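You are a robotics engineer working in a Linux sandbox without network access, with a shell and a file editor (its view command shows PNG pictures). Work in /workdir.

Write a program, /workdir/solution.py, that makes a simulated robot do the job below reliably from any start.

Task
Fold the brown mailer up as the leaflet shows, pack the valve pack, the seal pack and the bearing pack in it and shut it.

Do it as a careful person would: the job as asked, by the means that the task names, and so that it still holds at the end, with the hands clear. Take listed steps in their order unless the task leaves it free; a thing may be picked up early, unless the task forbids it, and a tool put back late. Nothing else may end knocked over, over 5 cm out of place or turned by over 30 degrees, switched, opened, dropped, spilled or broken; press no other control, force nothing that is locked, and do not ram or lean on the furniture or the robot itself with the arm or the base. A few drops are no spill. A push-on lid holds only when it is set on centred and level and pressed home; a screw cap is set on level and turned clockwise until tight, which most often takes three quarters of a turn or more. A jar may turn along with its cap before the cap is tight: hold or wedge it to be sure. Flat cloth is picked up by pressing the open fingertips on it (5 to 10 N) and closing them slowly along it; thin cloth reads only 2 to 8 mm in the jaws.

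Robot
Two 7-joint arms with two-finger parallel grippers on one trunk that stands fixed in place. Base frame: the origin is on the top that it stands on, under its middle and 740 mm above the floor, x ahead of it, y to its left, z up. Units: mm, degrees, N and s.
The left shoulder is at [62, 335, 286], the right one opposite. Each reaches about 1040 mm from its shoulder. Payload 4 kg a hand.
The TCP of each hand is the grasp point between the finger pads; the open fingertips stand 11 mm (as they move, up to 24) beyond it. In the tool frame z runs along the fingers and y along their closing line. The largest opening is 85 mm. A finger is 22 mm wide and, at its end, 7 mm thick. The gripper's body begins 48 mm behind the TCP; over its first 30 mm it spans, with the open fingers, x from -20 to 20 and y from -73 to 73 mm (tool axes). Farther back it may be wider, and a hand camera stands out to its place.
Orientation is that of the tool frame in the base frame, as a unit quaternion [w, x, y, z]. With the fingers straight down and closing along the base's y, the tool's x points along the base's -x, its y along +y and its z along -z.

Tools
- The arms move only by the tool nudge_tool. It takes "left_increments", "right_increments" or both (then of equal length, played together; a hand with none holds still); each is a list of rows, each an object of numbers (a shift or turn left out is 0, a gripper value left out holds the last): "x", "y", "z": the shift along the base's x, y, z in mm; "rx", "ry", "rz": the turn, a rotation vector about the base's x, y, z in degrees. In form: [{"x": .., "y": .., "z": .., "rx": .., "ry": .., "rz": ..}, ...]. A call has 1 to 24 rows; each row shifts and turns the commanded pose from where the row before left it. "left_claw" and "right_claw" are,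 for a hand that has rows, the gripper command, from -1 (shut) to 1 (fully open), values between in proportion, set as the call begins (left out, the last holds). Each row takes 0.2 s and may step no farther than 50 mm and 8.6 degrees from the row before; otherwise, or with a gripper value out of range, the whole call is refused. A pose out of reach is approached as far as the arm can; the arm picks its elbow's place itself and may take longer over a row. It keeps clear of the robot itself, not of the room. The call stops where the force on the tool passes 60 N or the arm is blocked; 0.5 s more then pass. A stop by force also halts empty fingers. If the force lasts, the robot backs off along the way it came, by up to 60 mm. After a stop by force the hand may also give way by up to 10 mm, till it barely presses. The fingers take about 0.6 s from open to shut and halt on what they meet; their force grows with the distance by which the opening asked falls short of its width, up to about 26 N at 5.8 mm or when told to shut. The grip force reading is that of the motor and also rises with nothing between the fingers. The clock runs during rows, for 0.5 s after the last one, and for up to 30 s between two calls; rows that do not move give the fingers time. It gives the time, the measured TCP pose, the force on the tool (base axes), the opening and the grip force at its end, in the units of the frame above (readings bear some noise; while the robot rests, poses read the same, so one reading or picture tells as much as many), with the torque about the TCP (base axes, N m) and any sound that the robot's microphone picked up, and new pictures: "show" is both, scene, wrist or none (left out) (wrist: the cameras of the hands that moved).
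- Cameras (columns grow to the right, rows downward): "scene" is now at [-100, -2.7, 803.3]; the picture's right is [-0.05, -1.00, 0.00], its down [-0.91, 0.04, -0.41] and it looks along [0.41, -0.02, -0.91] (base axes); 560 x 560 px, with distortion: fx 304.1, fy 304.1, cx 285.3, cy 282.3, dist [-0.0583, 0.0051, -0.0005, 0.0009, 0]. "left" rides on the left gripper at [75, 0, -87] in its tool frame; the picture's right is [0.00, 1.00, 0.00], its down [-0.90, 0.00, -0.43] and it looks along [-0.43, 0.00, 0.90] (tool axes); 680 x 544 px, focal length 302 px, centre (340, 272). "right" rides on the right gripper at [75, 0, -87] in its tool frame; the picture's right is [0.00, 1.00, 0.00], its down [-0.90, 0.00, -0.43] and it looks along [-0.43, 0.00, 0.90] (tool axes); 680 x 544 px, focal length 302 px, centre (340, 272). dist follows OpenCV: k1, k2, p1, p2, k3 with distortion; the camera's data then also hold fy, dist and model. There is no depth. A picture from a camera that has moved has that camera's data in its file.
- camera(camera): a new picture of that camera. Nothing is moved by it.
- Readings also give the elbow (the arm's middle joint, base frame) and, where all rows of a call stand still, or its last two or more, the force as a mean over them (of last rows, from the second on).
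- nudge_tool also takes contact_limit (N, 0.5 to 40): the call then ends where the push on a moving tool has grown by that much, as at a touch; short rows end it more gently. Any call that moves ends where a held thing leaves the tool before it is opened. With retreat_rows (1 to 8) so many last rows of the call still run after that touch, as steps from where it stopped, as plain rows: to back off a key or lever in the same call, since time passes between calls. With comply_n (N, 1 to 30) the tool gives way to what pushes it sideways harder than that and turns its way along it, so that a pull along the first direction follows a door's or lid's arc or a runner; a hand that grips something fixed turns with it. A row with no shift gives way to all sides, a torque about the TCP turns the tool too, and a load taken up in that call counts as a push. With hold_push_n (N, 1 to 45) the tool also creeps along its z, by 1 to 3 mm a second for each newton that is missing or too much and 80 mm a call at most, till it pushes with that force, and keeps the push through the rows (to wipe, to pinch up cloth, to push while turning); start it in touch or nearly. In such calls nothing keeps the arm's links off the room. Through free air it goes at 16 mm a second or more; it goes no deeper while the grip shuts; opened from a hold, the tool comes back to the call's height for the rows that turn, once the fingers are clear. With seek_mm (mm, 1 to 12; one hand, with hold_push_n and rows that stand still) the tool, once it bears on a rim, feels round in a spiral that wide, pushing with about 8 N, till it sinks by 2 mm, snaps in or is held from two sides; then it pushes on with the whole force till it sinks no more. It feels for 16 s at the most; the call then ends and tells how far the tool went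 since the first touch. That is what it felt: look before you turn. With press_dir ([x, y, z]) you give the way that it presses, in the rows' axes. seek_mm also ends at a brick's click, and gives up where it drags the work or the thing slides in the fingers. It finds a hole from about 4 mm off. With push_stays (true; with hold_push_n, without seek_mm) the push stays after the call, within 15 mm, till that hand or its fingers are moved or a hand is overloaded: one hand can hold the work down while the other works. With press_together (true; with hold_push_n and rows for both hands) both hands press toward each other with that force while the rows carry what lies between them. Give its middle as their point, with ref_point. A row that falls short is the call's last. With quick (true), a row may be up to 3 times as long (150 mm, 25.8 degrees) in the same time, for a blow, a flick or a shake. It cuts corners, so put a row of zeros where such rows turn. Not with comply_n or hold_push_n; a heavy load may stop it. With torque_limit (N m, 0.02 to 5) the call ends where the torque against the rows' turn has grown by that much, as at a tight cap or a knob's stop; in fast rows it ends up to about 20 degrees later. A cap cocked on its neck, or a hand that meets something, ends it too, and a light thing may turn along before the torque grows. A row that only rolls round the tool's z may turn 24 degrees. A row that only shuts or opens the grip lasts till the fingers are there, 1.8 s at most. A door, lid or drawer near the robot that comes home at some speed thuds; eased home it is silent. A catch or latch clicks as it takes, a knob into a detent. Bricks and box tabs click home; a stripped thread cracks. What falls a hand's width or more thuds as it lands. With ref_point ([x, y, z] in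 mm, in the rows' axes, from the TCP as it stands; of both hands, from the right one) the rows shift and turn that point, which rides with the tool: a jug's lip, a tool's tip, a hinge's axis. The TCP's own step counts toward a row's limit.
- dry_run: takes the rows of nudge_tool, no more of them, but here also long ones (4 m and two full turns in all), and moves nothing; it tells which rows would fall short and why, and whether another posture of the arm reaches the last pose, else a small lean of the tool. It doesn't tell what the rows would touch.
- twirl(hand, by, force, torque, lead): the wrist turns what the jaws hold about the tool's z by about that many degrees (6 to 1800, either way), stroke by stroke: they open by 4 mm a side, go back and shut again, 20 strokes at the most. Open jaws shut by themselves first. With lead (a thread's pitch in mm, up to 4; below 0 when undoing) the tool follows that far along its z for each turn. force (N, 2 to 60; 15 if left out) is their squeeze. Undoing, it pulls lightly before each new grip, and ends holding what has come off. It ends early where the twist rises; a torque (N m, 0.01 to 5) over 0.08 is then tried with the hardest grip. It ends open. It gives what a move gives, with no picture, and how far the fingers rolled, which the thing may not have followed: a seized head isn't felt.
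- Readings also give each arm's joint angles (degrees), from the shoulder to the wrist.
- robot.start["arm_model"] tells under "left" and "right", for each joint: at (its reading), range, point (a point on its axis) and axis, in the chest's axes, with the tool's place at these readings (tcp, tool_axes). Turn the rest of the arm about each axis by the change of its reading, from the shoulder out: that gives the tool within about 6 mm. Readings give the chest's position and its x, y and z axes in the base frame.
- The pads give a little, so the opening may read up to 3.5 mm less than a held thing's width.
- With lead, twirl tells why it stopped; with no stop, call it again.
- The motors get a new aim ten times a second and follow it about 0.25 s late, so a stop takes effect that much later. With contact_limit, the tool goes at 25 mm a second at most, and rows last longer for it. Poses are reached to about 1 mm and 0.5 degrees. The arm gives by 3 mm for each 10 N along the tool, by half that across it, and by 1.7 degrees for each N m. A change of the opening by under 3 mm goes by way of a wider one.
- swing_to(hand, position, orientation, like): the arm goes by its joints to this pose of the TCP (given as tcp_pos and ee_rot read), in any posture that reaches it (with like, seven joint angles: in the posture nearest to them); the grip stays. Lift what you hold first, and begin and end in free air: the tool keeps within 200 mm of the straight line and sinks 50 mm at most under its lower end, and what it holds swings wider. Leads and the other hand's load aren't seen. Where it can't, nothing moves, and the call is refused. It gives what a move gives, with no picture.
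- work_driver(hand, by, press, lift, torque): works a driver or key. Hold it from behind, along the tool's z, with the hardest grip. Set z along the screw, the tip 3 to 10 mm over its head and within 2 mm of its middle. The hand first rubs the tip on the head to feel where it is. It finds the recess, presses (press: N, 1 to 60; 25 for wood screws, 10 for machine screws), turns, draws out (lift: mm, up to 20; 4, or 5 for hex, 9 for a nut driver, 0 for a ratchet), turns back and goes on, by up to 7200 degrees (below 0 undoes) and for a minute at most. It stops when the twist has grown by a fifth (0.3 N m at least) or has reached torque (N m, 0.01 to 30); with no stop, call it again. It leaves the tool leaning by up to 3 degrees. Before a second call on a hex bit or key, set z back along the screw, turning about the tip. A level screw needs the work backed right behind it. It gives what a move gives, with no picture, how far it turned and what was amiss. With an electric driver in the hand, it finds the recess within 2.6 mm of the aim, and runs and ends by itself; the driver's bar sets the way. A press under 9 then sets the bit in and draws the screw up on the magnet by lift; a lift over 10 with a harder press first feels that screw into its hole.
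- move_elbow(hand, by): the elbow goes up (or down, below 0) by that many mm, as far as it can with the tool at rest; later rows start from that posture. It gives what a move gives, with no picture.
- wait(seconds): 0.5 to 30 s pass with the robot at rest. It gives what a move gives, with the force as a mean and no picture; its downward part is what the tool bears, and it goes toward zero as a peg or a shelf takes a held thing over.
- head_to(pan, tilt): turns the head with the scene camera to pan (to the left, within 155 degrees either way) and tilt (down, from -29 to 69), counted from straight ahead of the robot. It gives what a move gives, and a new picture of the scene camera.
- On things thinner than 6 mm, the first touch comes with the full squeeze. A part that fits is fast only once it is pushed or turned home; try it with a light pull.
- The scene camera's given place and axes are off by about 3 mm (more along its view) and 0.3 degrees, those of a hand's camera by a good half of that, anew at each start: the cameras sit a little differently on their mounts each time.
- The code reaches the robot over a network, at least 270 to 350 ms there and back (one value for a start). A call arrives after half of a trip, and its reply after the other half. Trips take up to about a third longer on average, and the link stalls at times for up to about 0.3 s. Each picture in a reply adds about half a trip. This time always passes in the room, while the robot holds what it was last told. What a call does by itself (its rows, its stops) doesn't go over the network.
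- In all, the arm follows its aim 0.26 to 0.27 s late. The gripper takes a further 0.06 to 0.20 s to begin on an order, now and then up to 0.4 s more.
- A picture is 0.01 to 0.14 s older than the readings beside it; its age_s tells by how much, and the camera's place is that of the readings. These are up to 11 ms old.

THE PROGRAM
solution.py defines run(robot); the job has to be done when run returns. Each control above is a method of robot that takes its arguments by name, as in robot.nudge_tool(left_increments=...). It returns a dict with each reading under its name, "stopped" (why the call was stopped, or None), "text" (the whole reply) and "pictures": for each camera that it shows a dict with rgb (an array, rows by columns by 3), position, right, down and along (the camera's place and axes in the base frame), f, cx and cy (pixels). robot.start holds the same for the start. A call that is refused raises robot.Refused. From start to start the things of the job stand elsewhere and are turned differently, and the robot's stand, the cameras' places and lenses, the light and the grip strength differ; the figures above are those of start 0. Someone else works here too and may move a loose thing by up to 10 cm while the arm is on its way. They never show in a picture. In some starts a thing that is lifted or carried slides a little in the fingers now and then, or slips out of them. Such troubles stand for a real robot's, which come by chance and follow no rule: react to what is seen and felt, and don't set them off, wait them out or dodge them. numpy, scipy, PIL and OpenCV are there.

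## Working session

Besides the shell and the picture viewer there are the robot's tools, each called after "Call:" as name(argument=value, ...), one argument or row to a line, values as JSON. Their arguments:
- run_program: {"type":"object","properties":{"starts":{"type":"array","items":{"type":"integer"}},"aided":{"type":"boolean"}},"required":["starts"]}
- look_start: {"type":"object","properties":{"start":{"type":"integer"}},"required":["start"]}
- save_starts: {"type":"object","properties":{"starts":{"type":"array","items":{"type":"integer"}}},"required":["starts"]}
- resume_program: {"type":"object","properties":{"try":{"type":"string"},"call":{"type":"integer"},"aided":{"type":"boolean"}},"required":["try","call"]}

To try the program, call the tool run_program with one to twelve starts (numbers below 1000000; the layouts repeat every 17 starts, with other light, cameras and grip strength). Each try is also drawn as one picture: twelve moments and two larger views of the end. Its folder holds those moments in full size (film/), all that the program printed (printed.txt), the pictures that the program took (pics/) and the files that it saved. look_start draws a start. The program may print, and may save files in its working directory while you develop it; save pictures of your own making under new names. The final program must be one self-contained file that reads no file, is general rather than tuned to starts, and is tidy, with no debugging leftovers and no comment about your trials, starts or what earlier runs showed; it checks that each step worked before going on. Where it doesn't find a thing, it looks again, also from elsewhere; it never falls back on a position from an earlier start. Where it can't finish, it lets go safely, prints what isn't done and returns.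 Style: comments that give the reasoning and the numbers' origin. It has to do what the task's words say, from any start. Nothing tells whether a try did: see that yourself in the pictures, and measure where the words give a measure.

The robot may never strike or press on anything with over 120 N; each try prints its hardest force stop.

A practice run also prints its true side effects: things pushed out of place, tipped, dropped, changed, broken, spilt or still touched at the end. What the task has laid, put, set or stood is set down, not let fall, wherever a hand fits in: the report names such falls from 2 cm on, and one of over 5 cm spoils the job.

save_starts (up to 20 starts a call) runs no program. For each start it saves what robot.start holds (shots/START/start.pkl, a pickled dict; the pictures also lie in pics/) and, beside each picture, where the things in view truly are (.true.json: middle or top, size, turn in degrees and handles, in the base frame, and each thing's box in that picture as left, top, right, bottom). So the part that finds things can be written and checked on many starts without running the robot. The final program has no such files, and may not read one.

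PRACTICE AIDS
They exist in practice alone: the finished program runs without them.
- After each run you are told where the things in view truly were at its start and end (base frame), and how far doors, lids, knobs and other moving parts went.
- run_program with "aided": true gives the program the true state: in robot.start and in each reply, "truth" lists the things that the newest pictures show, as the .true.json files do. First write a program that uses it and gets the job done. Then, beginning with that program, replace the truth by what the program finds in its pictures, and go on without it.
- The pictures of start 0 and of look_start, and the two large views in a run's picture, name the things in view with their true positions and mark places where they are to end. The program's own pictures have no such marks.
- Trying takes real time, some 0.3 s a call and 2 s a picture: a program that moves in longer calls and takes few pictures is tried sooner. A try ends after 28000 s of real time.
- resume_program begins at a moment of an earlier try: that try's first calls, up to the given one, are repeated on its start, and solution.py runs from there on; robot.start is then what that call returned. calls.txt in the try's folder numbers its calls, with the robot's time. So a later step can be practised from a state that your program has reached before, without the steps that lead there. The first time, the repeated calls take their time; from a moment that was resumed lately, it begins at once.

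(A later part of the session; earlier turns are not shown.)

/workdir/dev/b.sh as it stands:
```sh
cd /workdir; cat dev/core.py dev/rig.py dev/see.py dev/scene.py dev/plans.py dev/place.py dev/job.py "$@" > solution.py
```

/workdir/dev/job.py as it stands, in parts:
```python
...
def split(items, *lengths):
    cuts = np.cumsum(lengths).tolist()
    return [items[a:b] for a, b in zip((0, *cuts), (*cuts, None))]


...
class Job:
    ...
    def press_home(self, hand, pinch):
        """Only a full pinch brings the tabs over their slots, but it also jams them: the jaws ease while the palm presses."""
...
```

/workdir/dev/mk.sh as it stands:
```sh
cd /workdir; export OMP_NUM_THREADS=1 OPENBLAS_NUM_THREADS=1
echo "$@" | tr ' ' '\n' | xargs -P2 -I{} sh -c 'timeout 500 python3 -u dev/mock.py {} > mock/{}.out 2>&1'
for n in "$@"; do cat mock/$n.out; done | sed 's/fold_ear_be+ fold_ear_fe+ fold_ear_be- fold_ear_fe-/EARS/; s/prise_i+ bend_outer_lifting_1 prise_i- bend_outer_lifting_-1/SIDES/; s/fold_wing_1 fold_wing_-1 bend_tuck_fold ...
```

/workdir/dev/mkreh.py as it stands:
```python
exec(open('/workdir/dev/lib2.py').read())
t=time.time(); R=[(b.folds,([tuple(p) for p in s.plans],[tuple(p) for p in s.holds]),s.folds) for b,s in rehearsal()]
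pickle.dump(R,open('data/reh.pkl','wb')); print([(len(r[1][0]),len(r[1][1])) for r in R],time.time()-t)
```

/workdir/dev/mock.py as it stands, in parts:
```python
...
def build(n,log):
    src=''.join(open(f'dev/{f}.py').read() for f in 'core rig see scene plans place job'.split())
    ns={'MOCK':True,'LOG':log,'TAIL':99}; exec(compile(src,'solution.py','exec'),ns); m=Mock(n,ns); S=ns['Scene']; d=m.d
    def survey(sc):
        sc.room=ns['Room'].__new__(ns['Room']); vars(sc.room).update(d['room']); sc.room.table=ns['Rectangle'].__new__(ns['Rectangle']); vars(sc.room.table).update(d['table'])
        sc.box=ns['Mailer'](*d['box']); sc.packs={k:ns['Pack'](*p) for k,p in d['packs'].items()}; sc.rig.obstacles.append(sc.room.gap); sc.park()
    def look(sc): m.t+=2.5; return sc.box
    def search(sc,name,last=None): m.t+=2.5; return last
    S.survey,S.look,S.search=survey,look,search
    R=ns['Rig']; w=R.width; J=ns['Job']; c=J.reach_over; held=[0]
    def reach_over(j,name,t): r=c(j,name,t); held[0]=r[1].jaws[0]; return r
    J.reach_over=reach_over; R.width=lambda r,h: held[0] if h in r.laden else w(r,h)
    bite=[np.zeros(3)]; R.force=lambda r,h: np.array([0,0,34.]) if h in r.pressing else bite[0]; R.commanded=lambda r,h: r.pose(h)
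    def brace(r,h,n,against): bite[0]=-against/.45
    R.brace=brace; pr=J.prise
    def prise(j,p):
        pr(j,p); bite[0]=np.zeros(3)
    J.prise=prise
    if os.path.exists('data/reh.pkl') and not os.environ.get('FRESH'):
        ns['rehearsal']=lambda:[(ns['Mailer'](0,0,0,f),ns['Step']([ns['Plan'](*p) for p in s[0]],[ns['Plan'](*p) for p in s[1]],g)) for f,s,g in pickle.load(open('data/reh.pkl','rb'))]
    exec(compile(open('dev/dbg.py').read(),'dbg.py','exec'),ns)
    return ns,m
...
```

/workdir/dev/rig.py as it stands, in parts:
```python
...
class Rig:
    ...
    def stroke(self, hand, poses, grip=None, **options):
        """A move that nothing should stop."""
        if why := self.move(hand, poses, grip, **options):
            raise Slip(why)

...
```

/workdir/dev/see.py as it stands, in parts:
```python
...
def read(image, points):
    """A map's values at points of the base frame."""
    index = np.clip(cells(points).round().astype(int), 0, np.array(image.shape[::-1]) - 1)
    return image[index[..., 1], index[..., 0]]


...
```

```bash
cd /workdir
sh dev/b.sh dev/dbg.py; time python3 dev/mkreh.py; time sh dev/mk.sh 12 10 5 6 13 16
```

```text
[(160, 172), (47, 128), (110, 126), (34, 108), (110, 98), (10, 98), (7, 98), (10, 87), (7, 87), (6, 6), (6, 33), (70, 50), (70, 50), (36, 8), (72, 8), (36, 8)] 26.615216493606567
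start 12: Stopped: an inner wall does not stay in its slots. Not done: roll the inner walls into their slots; pack the three packs; fold the lid's wings and tuck flap; shut the lid.
WALLS overfold EARS SIDES !! MOCK call 84 {'arms': (-6,)} roll_1 !!(the jaws did not close on the three layers of card)@105 roll_1 !!(the jaws did not close on the three layers of card)@122 roll_1 !!(the jaws did not close on the three layers of card)@139 stand_back [140 392s] cpu 53
start 10: Stopped: an inner wall does not stay in its slots. Not done: roll the inner walls into their slots; pack the three packs; fold the lid's wings and tuck flap; shut the lid.
valve-sp seal-sp swing WALLS overfold EARS SIDES roll_1 !!(the jaws did not close on the three layers of card)@139 roll_1 !!(the jaws did not close on the three layers of card)@156 roll_1 !!(the jaws did not close on the three layers of card)@173 stand_back [174 499s] cpu 141
start 5: Stopped: an inner wall does not stay in its slots. Not done: roll the inner walls into their slots; pack the three packs; fold the lid's wings and tuck flap; shut the lid.
valve-sp seal-sp bearing-sp prise_front haul drag haul drag tip_floor drag overfold EARS SIDES roll_1 !!(the jaws did not close on the three layers of card)@141 roll_1 !!(the jaws did not close on the three layers of card)@158 roll_1 !!(the jaws did not close on the three layers of card)@175 stand_back [176 491s] cpu 84
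start 6: Stopped: an inner wall does not stay in its slots. Not done: roll the inner walls into their slots; pack the three packs; fold the lid's wings and tuck flap; shut the lid.
valve-sp seal-sp swing prise_front haul drag haul drag tip_floor drag overfold EARS SIDES roll_1 !!(the jaws did not close on the three layers of card)@139 roll_1 !!(the jaws did not close on the three layers of card)@156 roll_1 !!(the jaws did not close on the three layers of card)@173 stand_back [174 507s] cpu 161
start 13: Stopped: an inner wall does not stay in its slots. Not done: roll the inner walls into their slots; pack the three packs; fold the lid's wings and tuck flap; shut the lid.
seal-sp bearing-sp WALLS overfold EARS SIDES roll_1 !!(the jaws did not close on the three layers of card)@128 roll_1 !!(the jaws did not close on the three layers of card)@145 roll_1 !!(the jaws did not close on the three layers of card)@162 stand_back [163 460s] cpu 70
start 16: Stopped: an inner wall does not stay in its slots. Not done: roll the inner walls into their slots; pack the three packs; fold the lid's wings and tuck flap; shut the lid.
bearing-sp WALLS overfold EARS SIDES !! MOCK call 94 {'arms': (-6,)} roll_1 !!(the jaws did not close on the three layers of card)@115 roll_1 !!(the jaws did not close on the three layers of card)@132 roll_1 !!(the jaws did not close on the three layers of card)@149 stand_back [150 421s] cpu 54
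real	0m27.918s
user	0m27.491s
sys	0m0.236s

real	5m4.311s
user	9m23.938s
sys	0m6.307s
```

```bash
cd /workdir; python3 - <<'EOF'
s=open('dev/mock.py').read()
s=s.replace("    J.prise=prise\n","    J.prise=prise\n    def press_home(j,h,p): j.rig.stroke(h,[p]*2,0); j.clicks=2; return True\n    J.press_home=press_home\n")
open('dev/mock.py','w').write(s)
EOF
time sh dev/mk.sh 12 16
```

```text
start 12: WALLS overfold EARS SIDES !! MOCK call 84 {'arms': (-6,)} roll_1 roll_-1 valve-IN seal-sp seal-IN bearing-IN FLAPS push_lid shut stand_back [189 591s] cpu 77
start 16: bearing-sp WALLS overfold EARS SIDES !! MOCK call 94 {'arms': (-6,)} roll_1 roll_-1 valve-IN seal-IN bearing-IN FLAPS push_lid shut stand_back [194 612s] cpu 75
real	1m19.415s
user	2m32.155s
sys	0m2.415s
```

```bash
cd /workdir; cat dev/lib2.py | head -8; sh dev/b.sh dev/dbg.py; python3 -c "import ast;ast.parse(open('solution.py').read())"
```

```text
import os; os.environ['PARTS']=os.environ.get('PARTS','core rig see scene plans place')
exec(open('/workdir/dev/lib.py').read())
def scene_data(n):
    f=glob.glob(f'data/scene{n}.pkl')
    return pickle.load(open(f[0],'rb'))
def load_scene(n,rig=None):
    d=scene_data(n); r,T,M=load(n); r.start|=d['reply']; rig=rig or Rig(r); sc=Scene(rig)
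    sc.room=Room.__new__(Room); vars(sc.room).update(d['room']); sc.room.table=Rectangle.__new__(Rectangle); vars(sc.room.table).update(d['table'])
```

```bash
cd /workdir; cat dev/lib.py | head -8
```

```text
import sys,json,pickle,time,glob,os
os.chdir('/workdir')
for f in os.environ.get('PARTS','core rig plans see').split(): exec(compile(open(f'dev/{f}.py').read(),f,'exec'))
from PIL import Image
np.set_printoptions(precision=2,suppress=True,linewidth=200)
class Rb: pass
def load(n):
    r=Rb(); r.start=pickle.load(open(f'shots/{n}/start.pkl','rb')); T={}
```

```bash
cd /workdir; python3 - <<'EOF'
s=open('dev/lib.py').read()
s=s.replace("for f in os.environ.get('PARTS','core rig plans see').split(): exec(compile(open(f'dev/{f}.py').read(),f,'exec'))",
"""def _src(f):
    s=open(f"{os.environ.get('SRC','dev')}/{f}.py").read()
    for p in filter(None,os.environ.get('PATCH','').split(';;')): s=s.replace(*p.split('=>'))
    return s
for f in os.environ.get('PARTS','core rig plans see').split(): exec(compile(_src(f),f,'exec'))""")
open('dev/lib.py','w').write(s)
EOF
mkdir -p snap52 rep; cp dev/*.py snap52/; export OMP_NUM_THREADS=1 OPENBLAS_NUM_THREADS=1 SRC=snap52
nohup sh -c 'python3 dev/q20.py > rep/a.txt 2>&1; PATCH="weights = 0.2=>weights = 0.07" python3 dev/q20.py > rep/b.txt 2>&1; PATCH="3.5), 0.6=>2.5), 0.6" python3 dev/q20.py > rep/c.txt 2>&1; PATCH="weights = 0.2=>weights = 0.07;;3.5), 0.6=>2.5), 0.6" python3 dev/q20.py > rep/d.txt 2>&1' >/dev/null 2>&1 &
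```

```text
(no output)
```

Call:
run_program(
  starts=[0,2,5,6,7,8,10,11,12,13,14,15],
  aided=true,
)

```text
start 0: the program ran to its end; ended at 755 s after 336 calls; force stops 0; side effects: none; picture: runs/052_start0/film.png
truly, at the start (base frame, mm): brown mailer middle [254.0, -21.0, 2.0], turned 81.0 degrees; valve pack middle [294.0, -363.0, 10.0], turned 155.0 degrees; brown mailer inside top [250.0, -20.0, 3.0], turned 81.0 degrees; seal pack middle [110.0, -218.0, 9.0], turned 10.0 degrees; bearing pack middle [166.0, 316.0, 9.0], turned 117.0 degrees; brown mailer right front ear middle [370.0, 98.0, 2.0], turned to -0.0 degrees (shut 90.0, open 0.0); brown mailer front wall middle [351.0, -35.0, 2.0], turned to 0.0 degrees (shut 90.0, open 0.0); brown mailer left front ear middle [330.0, -168.0, 2.0], turned to -0.0 degrees (shut 90.0, open 0.0); brown mailer right outer wall middle [275.0, 118.0, 2.0], turned to 0.0 degrees (shut 90.0, open 0.0); brown mailer right wall top middle [280.0, 152.0, 2.0], turned to 0.0 degrees (shut 90.0, open 0.0); brown mailer right inner wall middle [285.0, 186.0, 2.0], turned to 0.0 degrees (shut 90.0, open 0.0); brown mailer left inner wall middle [223.0, -228.0, 2.0], turned to 0.0 degrees (shut 90.0, open 0.0); brown mailer left wall top middle [228.0, -194.0, 2.0], turned to 0.0 degrees (shut 90.0, open 0.0); brown mailer left outer wall middle [233.0, -159.0, 2.0], turned to 0.0 degrees (shut 90.0, open 0.0); brown mailer right back ear middle [178.0, 127.0, 2.0], turned to 0.0 degrees (shut 90.0, open 0.0); brown mailer back wall middle [157.0, -6.0, 2.0], turned to -0.0 degrees (shut 90.0, open 0.0)
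truly, at the end (base frame, mm): brown mailer middle [339.0, 1.0, 2.0], turned 89.0 degrees; valve pack middle [294.0, -363.0, 10.0], turned 155.0 degrees; brown mailer inside top [335.0, 1.0, 3.0], turned 89.0 degrees; seal pack middle [107.0, -217.0, 9.0], turned 8.0 degrees; bearing pack middle [166.0, 316.0, 9.0], turned 117.0 degrees; brown mailer left inner wall middle [335.0, -162.0, 76.0], turned to 50.3 degrees (shut 90.0, open 0.0); brown mailer right inner wall middle [343.0, 167.0, 49.0], turned to 76.5 degrees (shut 90.0, open 0.0); brown mailer right lid wing middle [249.0, 124.0, 128.0], turned to 1.4 degrees (shut 90.0, open 0.0); brown mailer left wall top middle [335.0, -159.0, 43.0], turned to 0.5 degrees (shut 90.0, open 0.0); brown mailer left front ear middle [389.0, -119.0, 39.0], turned to 61.9 degrees (shut 90.0, open 0.0); brown mailer right front ear middle [393.0, 112.0, 40.0], turned to 75.2 degrees (shut 90.0, open 0.0); brown mailer left lid wing middle [242.0, -117.0, 128.0], turned to 0.1 degrees (shut 90.0, open 0.0); brown mailer right wall top middle [343.0, 174.0, 17.0], turned to 17.9 degrees (shut 90.0, open 0.0); brown mailer left outer wall middle [335.0, -132.0, 21.0], turned to 38.6 degrees (shut 90.0, open 0.0); brown mailer right outer wall middle [343.0, 140.0, 9.0], turned to 12.9 degrees (shut 90.0, open 0.0); brown mailer right back ear middle [296.0, 119.0, 37.0], turned to 66.1 degrees (shut 90.0, open 0.0)
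truly, parts that move: brown mailer right front ear turns from 90 (shut) to 0 (open) degrees: -0 at the start, -1.3 to 142.5 on the way, 75.2 at the end; brown mailer front wall turns from 90 (shut) to 0 (open) degrees: 0 at the start, -38.1 to 134.9 on the way, 90.7 at the end; brown mailer left front ear turns from 90 (shut) to 0 (open) degrees: -0 at the start, -1.3 to 145.1 on the way, 61.9 at the end; brown mailer right outer wall turns from 90 (shut) to 0 (open) degrees: 0 at the start, -1.6 to 92.7 on the way, 12.9 at the end; brown mailer right wall top turns from 90 (shut) to 0 (open) degrees: 0 at the start, -1.4 to 71.4 on the way, 17.9 at the end; brown mailer right inner wall turns from 90 (shut) to 0 (open) degrees: 0 at the start, 0 to 135.7 on the way, 76.5 at the end; brown mailer left inner wall turns from 90 (shut) to 0 (open) degrees: 0 at the start, 0 to 104 on the way, 50.3 at the end; brown mailer left wall top turns from 90 (shut) to 0 (open) degrees: 0 at the start, -1.5 to 9.9 on the way, 0.5 at the end
Stopped: an inner wall does not stay in its slots. Not done: roll the inner walls into their slots; pack the three packs; fold the lid's wings and tuck flap; shut the lid.
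bend_outer_lifting_-1 roll_1 roll_1 !!(the jaws did not close on the three layers of card)@295 drag roll_1 !!(the jaws did not close on the three layers of card)@332 stand_back [336 755s] cpu 220

start 2: the program ran to its end; ended at 638 s after 291 calls; force stops 0; side effects: none; picture: runs/052_start2/film.png
truly, at the start (base frame, mm): brown mailer middle [258.0, -68.0, 2.0], turned 55.0 degrees; valve pack middle [274.0, -342.0, 10.0], turned -24.0 degrees; brown mailer inside top [255.0, -65.0, 3.0], turned 55.0 degrees; seal pack middle [16.0, -231.0, 9.0], turned -80.0 degrees; bearing pack middle [165.0, 264.0, 9.0], turned 178.0 degrees; brown mailer right front ear middle [415.0, -12.0, 2.0], turned to -0.0 degrees (shut 90.0, open 0.0); brown mailer right inner wall middle [378.0, 104.0, 2.0], turned to 0.0 degrees (shut 90.0, open 0.0); brown mailer right wall top middle [358.0, 76.0, 2.0], turned to 0.0 degrees (shut 90.0, open 0.0); brown mailer right outer wall middle [338.0, 47.0, 2.0], turned to 0.0 degrees (shut 90.0, open 0.0); brown mailer front wall middle [339.0, -123.0, 2.0], turned to 0.0 degrees (shut 90.0, open 0.0); brown mailer right back ear middle [256.0, 98.0, 2.0], turned to 0.0 degrees (shut 90.0, open 0.0); brown mailer left front ear middle [261.0, -233.0, 2.0], turned to -0.0 degrees (shut 90.0, open 0.0)
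truly, at the end (base frame, mm): brown mailer middle [341.0, -2.0, 2.0], turned 90.0 degrees; valve pack middle [274.0, -342.0, 10.0], turned -24.0 degrees; brown mailer inside top [337.0, -2.0, 3.0], turned 90.0 degrees; seal pack middle [16.0, -231.0, 9.0], turned -80.0 degrees; bearing pack middle [165.0, 264.0, 9.0], turned 178.0 degrees; brown mailer left lid wing middle [268.0, -122.0, 131.0], turned to 8.3 degrees (shut 90.0, open 0.0); brown mailer left inner wall middle [340.0, -120.0, 68.0], turned to 54.3 degrees (shut 90.0, open 0.0); brown mailer right lid wing middle [265.0, 119.0, 131.0], turned to -1.3 degrees (shut 90.0, open 0.0); brown mailer left wall top middle [340.0, -150.0, 53.0], turned to 53.2 degrees (shut 90.0, open 0.0); brown mailer right wall top middle [341.0, 104.0, 64.0], turned to 92.5 degrees (shut 90.0, open 0.0); brown mailer left front ear middle [377.0, -108.0, 31.0], turned to 87.7 degrees (shut 90.0, open 0.0); brown mailer left outer wall middle [340.0, -130.0, 26.0], turned to 49.9 degrees (shut 90.0, open 0.0); brown mailer right outer wall middle [341.0, 107.0, 33.0], turned to 89.6 degrees (shut 90.0, open 0.0); brown mailer tuck flap middle [259.0, -1.0, 222.0], turned to 0.0 degrees (shut 90.0, open 0.0); brown mailer right inner wall middle [341.0, 100.0, 33.0], turned to 86.9 degrees (shut 90.0, open 0.0); brown mailer right back ear middle [302.0, 104.0, 34.0], turned to 89.5 degrees (shut 90.0, open 0.0)
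truly, parts that move: brown mailer right front ear turns from 90 (shut) to 0 (open) degrees: -0 at the start, -5.4 to 142.1 on the way, 89.6 at the end; brown mailer right inner wall turns from 90 (shut) to 0 (open) degrees: 0 at the start, 0 to 139 on the way, 86.9 at the end; brown mailer right wall top turns from 90 (shut) to 0 (open) degrees: 0 at the start, -1.6 to 93.8 on the way, 92.5 at the end; brown mailer right outer wall turns from 90 (shut) to 0 (open) degrees: 0 at the start, -1.9 to 94 on the way, 89.6 at the end; brown mailer front wall turns from 90 (shut) to 0 (open) degrees: 0 at the start, -38.5 to 137.4 on the way, 90.7 at the end; brown mailer right back ear turns from 90 (shut) to 0 (open) degrees: 0 at the start, -0.6 to 153 on the way, 89.5 at the end; brown mailer left front ear turns from 90 (shut) to 0 (open) degrees: -0 at the start, -5.4 to 145.5 on the way, 87.7 at the end; brown mailer left outer wall turns from 90 (shut) to 0 (open) degrees: 0 at the start, -1.8 to 94.6 on the way, 49.9 at the end
Stopped: an inner wall does not stay in its slots. Not done: roll the inner walls into their slots; pack the three packs; fold the lid's wings and tuck flap; shut the lid.
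roll_1 roll_-1 !!(the jaws did not close on the three layers of card)@256 roll_-1 !!(the jaws did not close on the three layers of card)@273 roll_-1 !!(the jaws did not close on the three layers of card)@286 stand_back [291 638s] cpu 223

start 5: the program ran to its end; ended at 775 s after 380 calls; force stops 0; side effects: none; picture: runs/052_start5/film.png
truly, at the start (base frame, mm): brown mailer middle [253.0, 398.0, 2.0], turned -160.0 degrees; valve pack middle [508.0, 626.0, 10.0], turned -87.0 degrees; brown mailer inside top [254.0, 394.0, 3.0], turned -160.0 degrees; seal pack middle [574.0, 382.0, 9.0], turned -91.0 degrees; bearing pack middle [90.0, 158.0, 9.0], turned 1.0 degrees; leaflet middle [526.0, 15.0, 133.0], turned -129.0 degrees; brown mailer left wall top middle [417.0, 457.0, 2.0], turned to 0.0 degrees (shut 90.0, open 0.0); brown mailer left inner wall middle [450.0, 469.0, 2.0], turned to 0.0 degrees (shut 90.0, open 0.0); brown mailer left outer wall middle [385.0, 445.0, 2.0], turned to 0.0 degrees (shut 90.0, open 0.0); brown mailer tuck flap middle [351.0, 128.0, 2.0], turned to -0.0 degrees (shut 90.0, open 0.0); brown mailer left back ear middle [413.0, 353.0, 2.0], turned to 0.0 degrees (shut 90.0, open 0.0); brown mailer left front ear middle [347.0, 535.0, 2.0], turned to -0.0 degrees (shut 90.0, open 0.0); brown mailer lid middle [319.0, 215.0, 2.0], turned to -0.0 degrees (shut 90.0, open 0.0); brown mailer left lid wing middle [433.0, 254.0, 2.0], turned to 0.0 degrees (shut 90.0, open 0.0); brown mailer back wall middle [286.0, 306.0, 2.0], turned to -0.0 degrees (shut 90.0, open 0.0); brown mailer front wall middle [220.0, 490.0, 2.0], turned to 0.0 degrees (shut 90.0, open 0.0)
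truly, at the end (base frame, mm): brown mailer middle [285.0, 257.0, 2.0], turned 76.0 degrees; valve pack middle [508.0, 626.0, 10.0], turned -87.0 degrees; brown mailer inside top [281.0, 258.0, 3.0], turned 76.0 degrees; seal pack middle [634.0, 396.0, 9.0], turned -174.0 degrees; bearing pack middle [154.0, -76.0, 9.0], turned 102.0 degrees; brown mailer right front ear middle [361.0, 356.0, 40.0], turned to 73.3 degrees (shut 90.0, open 0.0); brown mailer left inner wall middle [239.0, 66.0, 29.0], turned to 48.5 degrees (shut 90.0, open 0.0); brown mailer right outer wall middle [316.0, 384.0, 25.0], turned to 46.6 degrees (shut 90.0, open 0.0); brown mailer right back ear middle [265.0, 376.0, 39.0], turned to 78.7 degrees (shut 90.0, open 0.0); brown mailer right wall top middle [321.0, 407.0, 50.0], turned to 0.7 degrees (shut 90.0, open 0.0); brown mailer front wall middle [360.0, 239.0, 31.0], turned to 69.5 degrees (shut 90.0, open 0.0); brown mailer left wall top middle [244.0, 88.0, 4.0], turned to 1.2 degrees (shut 90.0, open 0.0); brown mailer right inner wall middle [321.0, 406.0, 83.0], turned to 48.7 degrees (shut 90.0, open 0.0); brown mailer back wall middle [211.0, 275.0, 32.0], turned to 72.8 degrees (shut 90.0, open 0.0); brown mailer left front ear middle [307.0, 135.0, 40.0], turned to 72.2 degrees (shut 90.0, open 0.0); brown mailer left outer wall middle [252.0, 121.0, 3.0], turned to 2.2 degrees (shut 90.0, open 0.0)
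truly, parts that move: brown mailer left wall top turns from 90 (shut) to 0 (open) degrees: 0 at the start, -0.2 to 11.1 on the way, 1.2 at the end; brown mailer left inner wall turns from 90 (shut) to 0 (open) degrees: 0 at the start, -0.1 to 98.9 on the way, 48.5 at the end; brown mailer left outer wall turns from 90 (shut) to 0 (open) degrees: 0 at the start, -2 to 9.4 on the way, 2.2 at the end; brown mailer tuck flap turns from 90 (shut) to 0 (open) degrees: -0 at the start, -1.4 to -0 on the way, -1.4 at the end; brown mailer left back ear turns from 90 (shut) to 0 (open) degrees: 0 at the start, -0.7 to 165 on the way, 77.7 at the end; brown mailer left front ear turns from 90 (shut) to 0 (open) degrees: -0 at the start, -3 to 138.6 on the way, 72.2 at the end; brown mailer lid turns from 90 (shut) to 0 (open) degrees: -0 at the start, -0.2 to 4.9 on the way, 0.9 at the end; brown mailer left lid wing turns from 90 (shut) to 0 (open) degrees: 0 at the start, -0.9 to 1.5 on the way, 1.3 at the end
Stopped: an outer wall does not stay up. Not done: raise the outer walls; roll the inner walls into their slots; pack the three packs; fold the lid's wings and tuck flap; shut the lid.
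!!(stopped in row 2 (right hand): the arm was blocked)@337 bend_outer_lifting_-1 !!(stopped in row 3 (right hand): the arm was blocked)@342 bend_outer_lifting_-1 !!(stopped in row 2 (right hand): the arm was blocked)@356 bend_outer_lifting_-1 !!(stopped in row 3 (right hand): the arm was blocked)@373 stand_back [380 774s] cpu 253

start 6: the program ran to its end; ended at 1374 s after 571 calls; force stops 1, the hardest at 60 N; side effects: none; picture: runs/052_start6/film.png
truly, at the start (base frame, mm): brown mailer middle [128.0, -138.0, 2.0], turned -92.0 degrees; valve pack middle [91.0, 211.0, 10.0], turned 97.0 degrees; brown mailer inside top [132.0, -139.0, 3.0], turned -92.0 degrees; seal pack middle [377.0, 52.0, 9.0], turned 171.0 degrees; bearing pack middle [250.0, -430.0, 9.0], turned 32.0 degrees; brown mailer left lid wing middle [328.0, -24.0, 2.0], turned to 0.0 degrees (shut 90.0, open 0.0); leaflet middle [572.0, -74.0, 133.0], turned -90.0 degrees; brown mailer tuck flap middle [415.0, -148.0, 2.0], turned to -0.0 degrees (shut 90.0, open 0.0); brown mailer lid middle [322.0, -145.0, 2.0], turned to -0.0 degrees (shut 90.0, open 0.0); brown mailer left back ear middle [229.0, -7.0, 2.0], turned to 0.0 degrees (shut 90.0, open 0.0); brown mailer back wall middle [226.0, -142.0, 2.0], turned to -0.0 degrees (shut 90.0, open 0.0); brown mailer left outer wall middle [133.0, 2.0, 2.0], turned to 0.0 degrees (shut 90.0, open 0.0); brown mailer left wall top middle [134.0, 36.0, 2.0], turned to 0.0 degrees (shut 90.0, open 0.0); brown mailer left inner wall middle [135.0, 71.0, 2.0], turned to 0.0 degrees (shut 90.0, open 0.0); brown mailer right lid wing middle [320.0, -265.0, 2.0], turned to 0.0 degrees (shut 90.0, open 0.0); brown mailer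 right back ear middle [220.0, -276.0, 2.0], turned to 0.0 degrees (shut 90.0, open 0.0)
truly, at the end (base frame, mm): brown mailer middle [406.0, 32.0, 2.0], turned 110.0 degrees; brown mailer right wall top middle [369.0, 131.0, 65.0], turned to 90.1 degrees (shut 90.0, open 0.0); brown mailer left wall top middle [442.0, -67.0, 65.0], turned to 89.4 degrees (shut 90.0, open 0.0); brown mailer right outer wall middle [368.0, 134.0, 33.0], turned to 89.6 degrees (shut 90.0, open 0.0); brown mailer right lid wing middle [370.0, 120.0, 39.0], turned to 95.7 degrees (shut 90.0, open 0.0); brown mailer right inner wall middle [371.0, 127.0, 33.0], turned to 89.3 degrees (shut 90.0, open 0.0); leaflet middle [602.0, -74.0, 133.0], turned -93.0 degrees; brown mailer left outer wall middle [443.0, -70.0, 33.0], turned to 89.6 degrees (shut 90.0, open 0.0); brown mailer left lid wing middle [436.0, -57.0, 39.0], turned to 96.6 degrees (shut 90.0, open 0.0); brown mailer left inner wall middle [441.0, -63.0, 34.0], turned to 90.0 degrees (shut 90.0, open 0.0); brown mailer lid middle [402.0, 31.0, 62.0], turned to 93.9 degrees (shut 90.0, open 0.0); brown mailer front wall middle [468.0, 55.0, 33.0], turned to 90.2 degrees (shut 90.0, open 0.0); brown mailer tuck flap middle [464.0, 54.0, 32.0], turned to 85.4 degrees (shut 90.0, open 0.0); brown mailer left front ear middle [476.0, -54.0, 32.0], turned to 89.6 degrees (shut 90.0, open 0.0); brown mailer back wall middle [342.0, 9.0, 33.0], turned to 88.2 degrees (shut 90.0, open 0.0)
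truly, parts that move: brown mailer left lid wing turns from 90 (shut) to 0 (open) degrees: 0 at the start, 0 to 161.9 on the way, 96.6 at the end; brown mailer tuck flap turns from 90 (shut) to 0 (open) degrees: -0 at the start, -1.7 to 107.7 on the way, 85.4 at the end; brown mailer lid turns from 90 (shut) to 0 (open) degrees: -0 at the start, -14.5 to 93.9 on the way, 93.9 at the end; brown mailer left back ear turns from 90 (shut) to 0 (open) degrees: 0 at the start, 0 to 151.3 on the way, 89.6 at the end; brown mailer back wall turns from 90 (shut) to 0 (open) degrees: -0 at the start, -0.1 to 137.7 on the way, 88.2 at the end; brown mailer left outer wall turns from 90 (shut) to 0 (open) degrees: 0 at the start, -0.1 to 95.5 on the way, 89.6 at the end; brown mailer left wall top turns from 90 (shut) to 0 (open) degrees: 0 at the start, -1.4 to 90.8 on the way, 89.4 at the end; brown mailer left inner wall turns from 90 (shut) to 0 (open) degrees: 0 at the start, 0 to 139.7 on the way, 90 at the end
bend_tuck_folding push_lid push_lid push_lid push_lid push_lid shut stand_back [571 1374s] cpu 603

start 7: the program ran to its end; ended at 1185 s after 553 calls; force stops 0; side effects: none; picture: runs/052_start7/film.png
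truly, at the start (base frame, mm): brown mailer middle [198.0, 139.0, 2.0], turned 110.0 degrees; valve pack middle [143.0, -157.0, 10.0], turned 176.0 degrees; brown mailer inside top [194.0, 137.0, 3.0], turned 110.0 degrees; seal pack middle [272.0, -175.0, 9.0], turned 134.0 degrees; bearing pack middle [249.0, 392.0, 9.0], turned -139.0 degrees; brown mailer left front ear middle [335.0, 46.0, 2.0], turned to -0.0 degrees (shut 90.0, open 0.0); brown mailer left inner wall middle [271.0, -57.0, 2.0], turned to 0.0 degrees (shut 90.0, open 0.0); brown mailer left wall top middle [259.0, -25.0, 2.0], turned to 0.0 degrees (shut 90.0, open 0.0); brown mailer left outer wall middle [247.0, 8.0, 2.0], turned to 0.0 degrees (shut 90.0, open 0.0); brown mailer front wall middle [289.0, 173.0, 2.0], turned to 0.0 degrees (shut 90.0, open 0.0); brown mailer left back ear middle [154.0, -21.0, 2.0], turned to 0.0 degrees (shut 90.0, open 0.0); brown mailer back wall middle [106.0, 105.0, 2.0], turned to 0.0 degrees (shut 90.0, open 0.0); brown mailer left lid wing middle [56.0, -43.0, 2.0], turned to 0.0 degrees (shut 90.0, open 0.0); brown mailer right front ear middle [241.0, 299.0, 2.0], turned to -0.0 degrees (shut 90.0, open 0.0)
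truly, at the end (base frame, mm): brown mailer middle [353.0, -2.0, 2.0], turned 93.0 degrees; valve pack middle [355.0, -58.0, 13.0], turned 2.0 degrees; brown mailer inside top [349.0, -2.0, 3.0], turned 93.0 degrees; seal pack middle [354.0, 58.0, 12.0], turned -178.0 degrees; bearing pack middle [360.0, 0.0, 12.0], turned -177.0 degrees; brown mailer left lid wing middle [319.0, -97.0, 130.0], turned to 98.7 degrees (shut 90.0, open 0.0); brown mailer right lid wing middle [311.0, 91.0, 130.0], turned to 96.0 degrees (shut 90.0, open 0.0); brown mailer left wall top middle [358.0, -107.0, 65.0], turned to 86.3 degrees (shut 90.0, open 0.0); brown mailer tuck flap middle [316.0, -4.0, 213.0], turned to 45.2 degrees (shut 90.0, open 0.0); brown mailer right wall top middle [349.0, 103.0, 65.0], turned to 87.5 degrees (shut 90.0, open 0.0); brown mailer left front ear middle [394.0, -105.0, 31.0], turned to 89.6 degrees (shut 90.0, open 0.0); brown mailer left outer wall middle [358.0, -110.0, 33.0], turned to 89.6 degrees (shut 90.0, open 0.0); brown mailer left inner wall middle [358.0, -103.0, 34.0], turned to 93.1 degrees (shut 90.0, open 0.0); brown mailer right outer wall middle [348.0, 107.0, 33.0], turned to 89.6 degrees (shut 90.0, open 0.0); brown mailer right inner wall middle [349.0, 99.0, 34.0], turned to 91.9 degrees (shut 90.0, open 0.0); brown mailer lid middle [292.0, -5.0, 129.0], turned to 1.9 degrees (shut 90.0, open 0.0)
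truly, parts that move: brown mailer left front ear turns from 90 (shut) to 0 (open) degrees: -0 at the start, -7.4 to 145.6 on the way, 89.6 at the end; brown mailer left inner wall turns from 90 (shut) to 0 (open) degrees: 0 at the start, 0 to 139 on the way, 93.1 at the end; brown mailer left wall top turns from 90 (shut) to 0 (open) degrees: 0 at the start, -1.4 to 88.1 on the way, 86.3 at the end; brown mailer left outer wall turns from 90 (shut) to 0 (open) degrees: 0 at the start, -2.1 to 96.2 on the way, 89.6 at the end; brown mailer front wall turns from 90 (shut) to 0 (open) degrees: 0 at the start, -38.8 to 138.4 on the way, 90.8 at the end; brown mailer left back ear turns from 90 (shut) to 0 (open) degrees: 0 at the start, -0.7 to 151.4 on the way, 89.6 at the end; brown mailer back wall turns from 90 (shut) to 0 (open) degrees: 0 at the start, 0 to 137.7 on the way, 91.1 at the end; brown mailer left lid wing turns from 90 (shut) to 0 (open) degrees: 0 at the start, 0 to 165.4 on the way, 98.7 at the end
Stopped: the lid does not stay shut. Not done: shut the lid.
push_lid push_lid push_lid push_lid push_lid drag push_lid stand_back [553 1185s] cpu 279

start 8: the program ran to its end; ended at 677 s after 306 calls; force stops 3, the hardest at 68 N; side effects: none; picture: runs/052_start8/film.png
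truly, at the start (base frame, mm): brown mailer middle [278.0, -13.0, 2.0], turned 74.0 degrees; valve pack middle [287.0, -348.0, 10.0], turned -115.0 degrees; brown mailer inside top [274.0, -12.0, 3.0], turned 74.0 degrees; seal pack middle [51.0, -211.0, 9.0], turned 180.0 degrees; bearing pack middle [319.0, 338.0, 9.0], turned -44.0 degrees; brown mailer right front ear middle [407.0, 91.0, 2.0], turned to -0.0 degrees (shut 90.0, open 0.0); brown mailer left front ear middle [334.0, -169.0, 2.0], turned to -0.0 degrees (shut 90.0, open 0.0); brown mailer right outer wall middle [316.0, 122.0, 2.0], turned to 0.0 degrees (shut 90.0, open 0.0); brown mailer front wall middle [372.0, -39.0, 2.0], turned to 0.0 degrees (shut 90.0, open 0.0); brown mailer right wall top middle [325.0, 156.0, 2.0], turned to 0.0 degrees (shut 90.0, open 0.0); brown mailer right inner wall middle [334.0, 189.0, 2.0], turned to 0.0 degrees (shut 90.0, open 0.0); brown mailer left inner wall middle [221.0, -214.0, 2.0], turned to 0.0 degrees (shut 90.0, open 0.0); brown mailer left wall top middle [230.0, -181.0, 2.0], turned to 0.0 degrees (shut 90.0, open 0.0); brown mailer left outer wall middle [240.0, -148.0, 2.0], turned to 0.0 degrees (shut 90.0, open 0.0); brown mailer right back ear middle [221.0, 143.0, 2.0], turned to 0.0 degrees (shut 90.0, open 0.0); brown mailer back wall middle [183.0, 14.0, 2.0], turned to -0.0 degrees (shut 90.0, open 0.0)
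truly, at the end (base frame, mm): brown mailer middle [340.0, -48.0, 2.0], turned 87.0 degrees; valve pack middle [287.0, -348.0, 10.0], turned -115.0 degrees; brown mailer inside top [336.0, -47.0, 3.0], turned 87.0 degrees; seal pack middle [51.0, -211.0, 9.0], turned 180.0 degrees; bearing pack middle [319.0, 338.0, 9.0], turned -44.0 degrees; brown mailer left inner wall middle [332.0, -209.0, 77.0], turned to 50.8 degrees (shut 90.0, open 0.0); brown mailer left front ear middle [380.0, -162.0, 38.0], turned to 76.5 degrees (shut 90.0, open 0.0); brown mailer left wall top middle [332.0, -207.0, 44.0], turned to 0.6 degrees (shut 90.0, open 0.0); brown mailer left lid wing middle [238.0, -163.0, 128.0], turned to -0.4 degrees (shut 90.0, open 0.0); brown mailer right inner wall middle [348.0, 100.0, 83.0], turned to 56.6 degrees (shut 90.0, open 0.0); brown mailer left outer wall middle [333.0, -180.0, 22.0], turned to 39.5 degrees (shut 90.0, open 0.0); brown mailer right wall top middle [348.0, 106.0, 50.0], turned to 1.4 degrees (shut 90.0, open 0.0); brown mailer left back ear middle [290.0, -155.0, 38.0], turned to 81.3 degrees (shut 90.0, open 0.0); brown mailer right lid wing middle [255.0, 77.0, 129.0], turned to 8.4 degrees (shut 90.0, open 0.0); brown mailer tuck flap middle [226.0, -42.0, 217.0], turned to 0.0 degrees (shut 90.0, open 0.0); brown mailer front wall middle [414.0, -52.0, 32.0], turned to 75.4 degrees (shut 90.0, open 0.0)
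truly, parts that move: brown mailer right front ear turns from 90 (shut) to 0 (open) degrees: -0 at the start, -2.9 to 142.5 on the way, 75 at the end; brown mailer left front ear turns from 90 (shut) to 0 (open) degrees: -0 at the start, -2.9 to 145.7 on the way, 76.5 at the end; brown mailer right outer wall turns from 90 (shut) to 0 (open) degrees: 0 at the start, -1.9 to 95.3 on the way, 64.9 at the end; brown mailer front wall turns from 90 (shut) to 0 (open) degrees: 0 at the start, -38.4 to 135.9 on the way, 75.4 at the end; brown mailer right wall top turns from 90 (shut) to 0 (open) degrees: 0 at the start, -1.5 to 7.2 on the way, 1.4 at the end; brown mailer right inner wall turns from 90 (shut) to 0 (open) degrees: 0 at the start, 0 to 108.5 on the way, 56.6 at the end; brown mailer left inner wall turns from 90 (shut) to 0 (open) degrees: 0 at the start, 0 to 105.9 on the way, 50.8 at the end; brown mailer left wall top turns from 90 (shut) to 0 (open) degrees: 0 at the start, -1.5 to 9.2 on the way, 0.6 at the end
Stopped: an inner wall does not stay in its slots. Not done: roll the inner walls into their slots; pack the three packs; fold the lid's wings and tuck flap; shut the lid.
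!!(stopped in row 7 (left hand): the force on the too)@236 drag roll_1 !!(stopped in row 7 (left hand): the force on the too)@269 drag roll_1 !!(stopped in row 7 (left hand): the force on the too)@302 stand_back [306 677s] cpu 232

start 10: the program ran to its end; ended at 799 s after 334 calls; force stops 0; side effects: none; picture: runs/052_start10/film.png
truly, at the start (base frame, mm): brown mailer middle [185.0, -153.0, 2.0], turned -85.0 degrees; valve pack middle [43.0, 184.0, 10.0], turned -47.0 degrees; brown mailer inside top [189.0, -153.0, 3.0], turned -85.0 degrees; seal pack middle [245.0, 156.0, 9.0], turned 175.0 degrees; bearing pack middle [254.0, -447.0, 9.0], turned -15.0 degrees; brown mailer left lid wing middle [370.0, -16.0, 2.0], turned to 0.0 degrees (shut 90.0, open 0.0); brown mailer lid middle [379.0, -136.0, 2.0], turned to -0.0 degrees (shut 90.0, open 0.0); brown mailer left back ear middle [270.0, -11.0, 2.0], turned to 0.0 degrees (shut 90.0, open 0.0); brown mailer tuck flap middle [472.0, -128.0, 2.0], turned to -0.0 degrees (shut 90.0, open 0.0); brown mailer back wall middle [283.0, -145.0, 2.0], turned to -0.0 degrees (shut 90.0, open 0.0); brown mailer left outer wall middle [173.0, -14.0, 2.0], turned to 0.0 degrees (shut 90.0, open 0.0); brown mailer right lid wing middle [391.0, -256.0, 2.0], turned to 0.0 degrees (shut 90.0, open 0.0); leaflet middle [602.0, -231.0, 133.0], turned -93.0 degrees; brown mailer left wall top middle [170.0, 21.0, 2.0], turned to 0.0 degrees (shut 90.0, open 0.0); brown mailer left inner wall middle [167.0, 55.0, 2.0], turned to 0.0 degrees (shut 90.0, open 0.0); brown mailer right back ear middle [294.0, -279.0, 2.0], turned to 0.0 degrees (shut 90.0, open 0.0)
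truly, at the end (base frame, mm): brown mailer middle [345.0, -24.0, 2.0], turned 87.0 degrees; valve pack middle [381.0, 362.0, 10.0], turned 6.0 degrees; brown mailer inside top [341.0, -24.0, 3.0], turned 87.0 degrees; seal pack middle [509.0, 270.0, 9.0], turned 172.0 degrees; bearing pack middle [254.0, -447.0, 9.0], turned -15.0 degrees; brown mailer left inner wall middle [335.0, -194.0, 71.0], turned to 51.6 degrees (shut 90.0, open 0.0); leaflet middle [602.0, -231.0, 133.0], turned -93.0 degrees; brown mailer right inner wall middle [355.0, 135.0, 79.0], turned to 48.9 degrees (shut 90.0, open 0.0); brown mailer left lid wing middle [259.0, -133.0, 131.0], turned to 43.8 degrees (shut 90.0, open 0.0); brown mailer left front ear middle [388.0, -146.0, 38.0], turned to 62.0 degrees (shut 90.0, open 0.0); brown mailer left wall top middle [335.0, -188.0, 38.0], turned to 0.7 degrees (shut 90.0, open 0.0); brown mailer right wall top middle [355.0, 133.0, 46.0], turned to 0.8 degrees (shut 90.0, open 0.0); brown mailer right lid wing middle [257.0, 102.0, 128.0], turned to -0.3 degrees (shut 90.0, open 0.0); brown mailer left outer wall middle [337.0, -159.0, 19.0], turned to 32.9 degrees (shut 90.0, open 0.0); brown mailer right front ear middle [399.0, 84.0, 39.0], turned to 77.3 degrees (shut 90.0, open 0.0); brown mailer left back ear middle [291.0, -139.0, 37.0], turned to 65.7 degrees (shut 90.0, open 0.0)
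truly, parts that move: brown mailer left lid wing turns from 90 (shut) to 0 (open) degrees: 0 at the start, 0 to 109 on the way, 43.8 at the end; brown mailer lid turns from 90 (shut) to 0 (open) degrees: -0 at the start, -0 to 4.4 on the way, 2.7 at the end; brown mailer left back ear turns from 90 (shut) to 0 (open) degrees: 0 at the start, -0.7 to 138.7 on the way, 65.7 at the end; brown mailer tuck flap turns from 90 (shut) to 0 (open) degrees: -0 at the start, -0 to -0 on the way, 0 at the end; brown mailer back wall turns from 90 (shut) to 0 (open) degrees: -0 at the start, -0 to 137 on the way, 79.1 at the end; brown mailer left outer wall turns from 90 (shut) to 0 (open) degrees: 0 at the start, -1.3 to 94.6 on the way, 32.9 at the end; brown mailer right lid wing turns from 90 (shut) to 0 (open) degrees: 0 at the start, -0.3 to 0.1 on the way, -0.3 at the end; brown mailer left wall top turns from 90 (shut) to 0 (open) degrees: 0 at the start, -1.5 to 8.4 on the way, 0.7 at the end
Stopped: an inner wall does not stay in its slots. Not done: roll the inner walls into their slots; pack the three packs; fold the lid's wings and tuck flap; shut the lid.
bend_outer_lifting_-1 roll_1 !!(the long walls were not drawn upright)@288 roll_1 !!(the long walls were not drawn upright)@311 roll_1 !!(the long walls were not drawn upright)@330 stand_back [334 799s] cpu 258

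start 11: the program ran to its end; ended at 113 s after 31 calls; force stops 0; side effects: spare bearings was dropped, not set down; bearing pack was let fall 7 cm into its place; picture: runs/052_start11/film.png
truly, at the start (base frame, mm): brown mailer middle [233.0, -239.0, 2.0], turned 81.0 degrees; valve pack middle [247.0, -588.0, 10.0], turned -51.0 degrees; brown mailer inside top [229.0, -238.0, 3.0], turned 81.0 degrees; seal pack middle [-7.0, -600.0, 9.0], turned 140.0 degrees; bearing pack middle [121.0, 103.0, 9.0], turned 162.0 degrees; brown mailer left front ear middle [307.0, -387.0, 2.0], turned to -0.0 degrees (shut 90.0, open 0.0); brown mailer left inner wall middle [200.0, -445.0, 2.0], turned to 0.0 degrees (shut 90.0, open 0.0); brown mailer left wall top middle [205.0, -411.0, 2.0], turned to 0.0 degrees (shut 90.0, open 0.0); brown mailer front wall middle [329.0, -254.0, 2.0], turned to 0.0 degrees (shut 90.0, open 0.0); brown mailer left outer wall middle [211.0, -377.0, 2.0], turned to 0.0 degrees (shut 90.0, open 0.0); brown mailer right front ear middle [349.0, -121.0, 2.0], turned to -0.0 degrees (shut 90.0, open 0.0); brown mailer right inner wall middle [266.0, -32.0, 2.0], turned to 0.0 degrees (shut 90.0, open 0.0); brown mailer right wall top middle [260.0, -66.0, 2.0], turned to 0.0 degrees (shut 90.0, open 0.0); brown mailer right outer wall middle [255.0, -101.0, 2.0], turned to 0.0 degrees (shut 90.0, open 0.0); brown mailer left back ear middle [116.0, -357.0, 2.0], turned to 0.0 degrees (shut 90.0, open 0.0)
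truly, at the end (base frame, mm): brown mailer middle [233.0, -239.0, 2.0], turned 81.0 degrees; valve pack middle [247.0, -588.0, 10.0], turned -51.0 degrees; brown mailer inside top [229.0, -238.0, 3.0], turned 81.0 degrees; seal pack middle [-7.0, -600.0, 9.0], turned 140.0 degrees; bearing pack middle [209.0, 325.0, 9.0], turned 69.0 degrees; brown mailer right inner wall middle [266.0, -32.0, 2.0], turned to 0.0 degrees (shut 90.0, open 0.0); brown mailer right wall top middle [260.0, -66.0, 2.0], turned to 0.0 degrees (shut 90.0, open 0.0)
truly, parts that move: brown mailer left front ear turns from 90 (shut) to 0 (open) degrees: -0 at the start, -0 to -0 on the way, -0 at the end; brown mailer left inner wall turns from 90 (shut) to 0 (open) degrees: 0 at the start, 0 to 0 on the way, 0 at the end; brown mailer left wall top turns from 90 (shut) to 0 (open) degrees: 0 at the start, 0 to 0 on the way, 0 at the end; brown mailer front wall turns from 90 (shut) to 0 (open) degrees: 0 at the start, 0 to 0 on the way, 0 at the end; brown mailer left outer wall turns from 90 (shut) to 0 (open) degrees: 0 at the start, 0 to 0 on the way, 0 at the end; brown mailer right front ear turns from 90 (shut) to 0 (open) degrees: -0 at the start, -0 to -0 on the way, -0 at the end; brown mailer right inner wall turns from 90 (shut) to 0 (open) degrees: 0 at the start, 0 to 0 on the way, 0 at the end; brown mailer right wall top turns from 90 (shut) to 0 (open) degrees: 0 at the start, 0 to 0 on the way, 0 at the end
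^^^^^^^^^^^^^^^^^^^
  File "solution.py", line 2694, in <lambda>
    old=getattr(cls,name); setattr(cls,name,lambda s,*a,**k: f(old,s,*a,**k))
                                                             ~^^^^^^^^^^^^^^
  File "solution.py", line 2762, in _
    try: return old(s,*a)
                ~~~^^^^^^
  File "solution.py", line 2566, in carry
    if not rig.go({hand: shifted(within(target, grasp.poses[0]), HOVER * W)}, scene.cloud()):
           ~~~~~~^^^^^^^^^^^^^^^^^^^^^^^^^^^^^^^^^^^^^^^^^^^^^^^^^^^^^^^^^^^^^^^^^^^^^^^^^^^
  File "solution.py", line 682, in go
    self.raise_elbow(hand, 25)
    ~~~~~~~~~~~~~~~~^^^^^^^^^^
  File "solution.py", line 2694, in <lambda>
    old=getattr(cls,name); setattr(cls,name,lambda s,*a,**k: f(old,s,*a,**k))
                                                             ~^^^^^^^^^^^^^^
TypeError: _() takes 3 positional arguments but 4 were given

carry_bearing_spare_places [31 112s] cpu 56

start 12: the program ran to its end; ended at 733 s after 330 calls; force stops 1, the hardest at 69 N; side effects: none; picture: runs/052_start12/film.png
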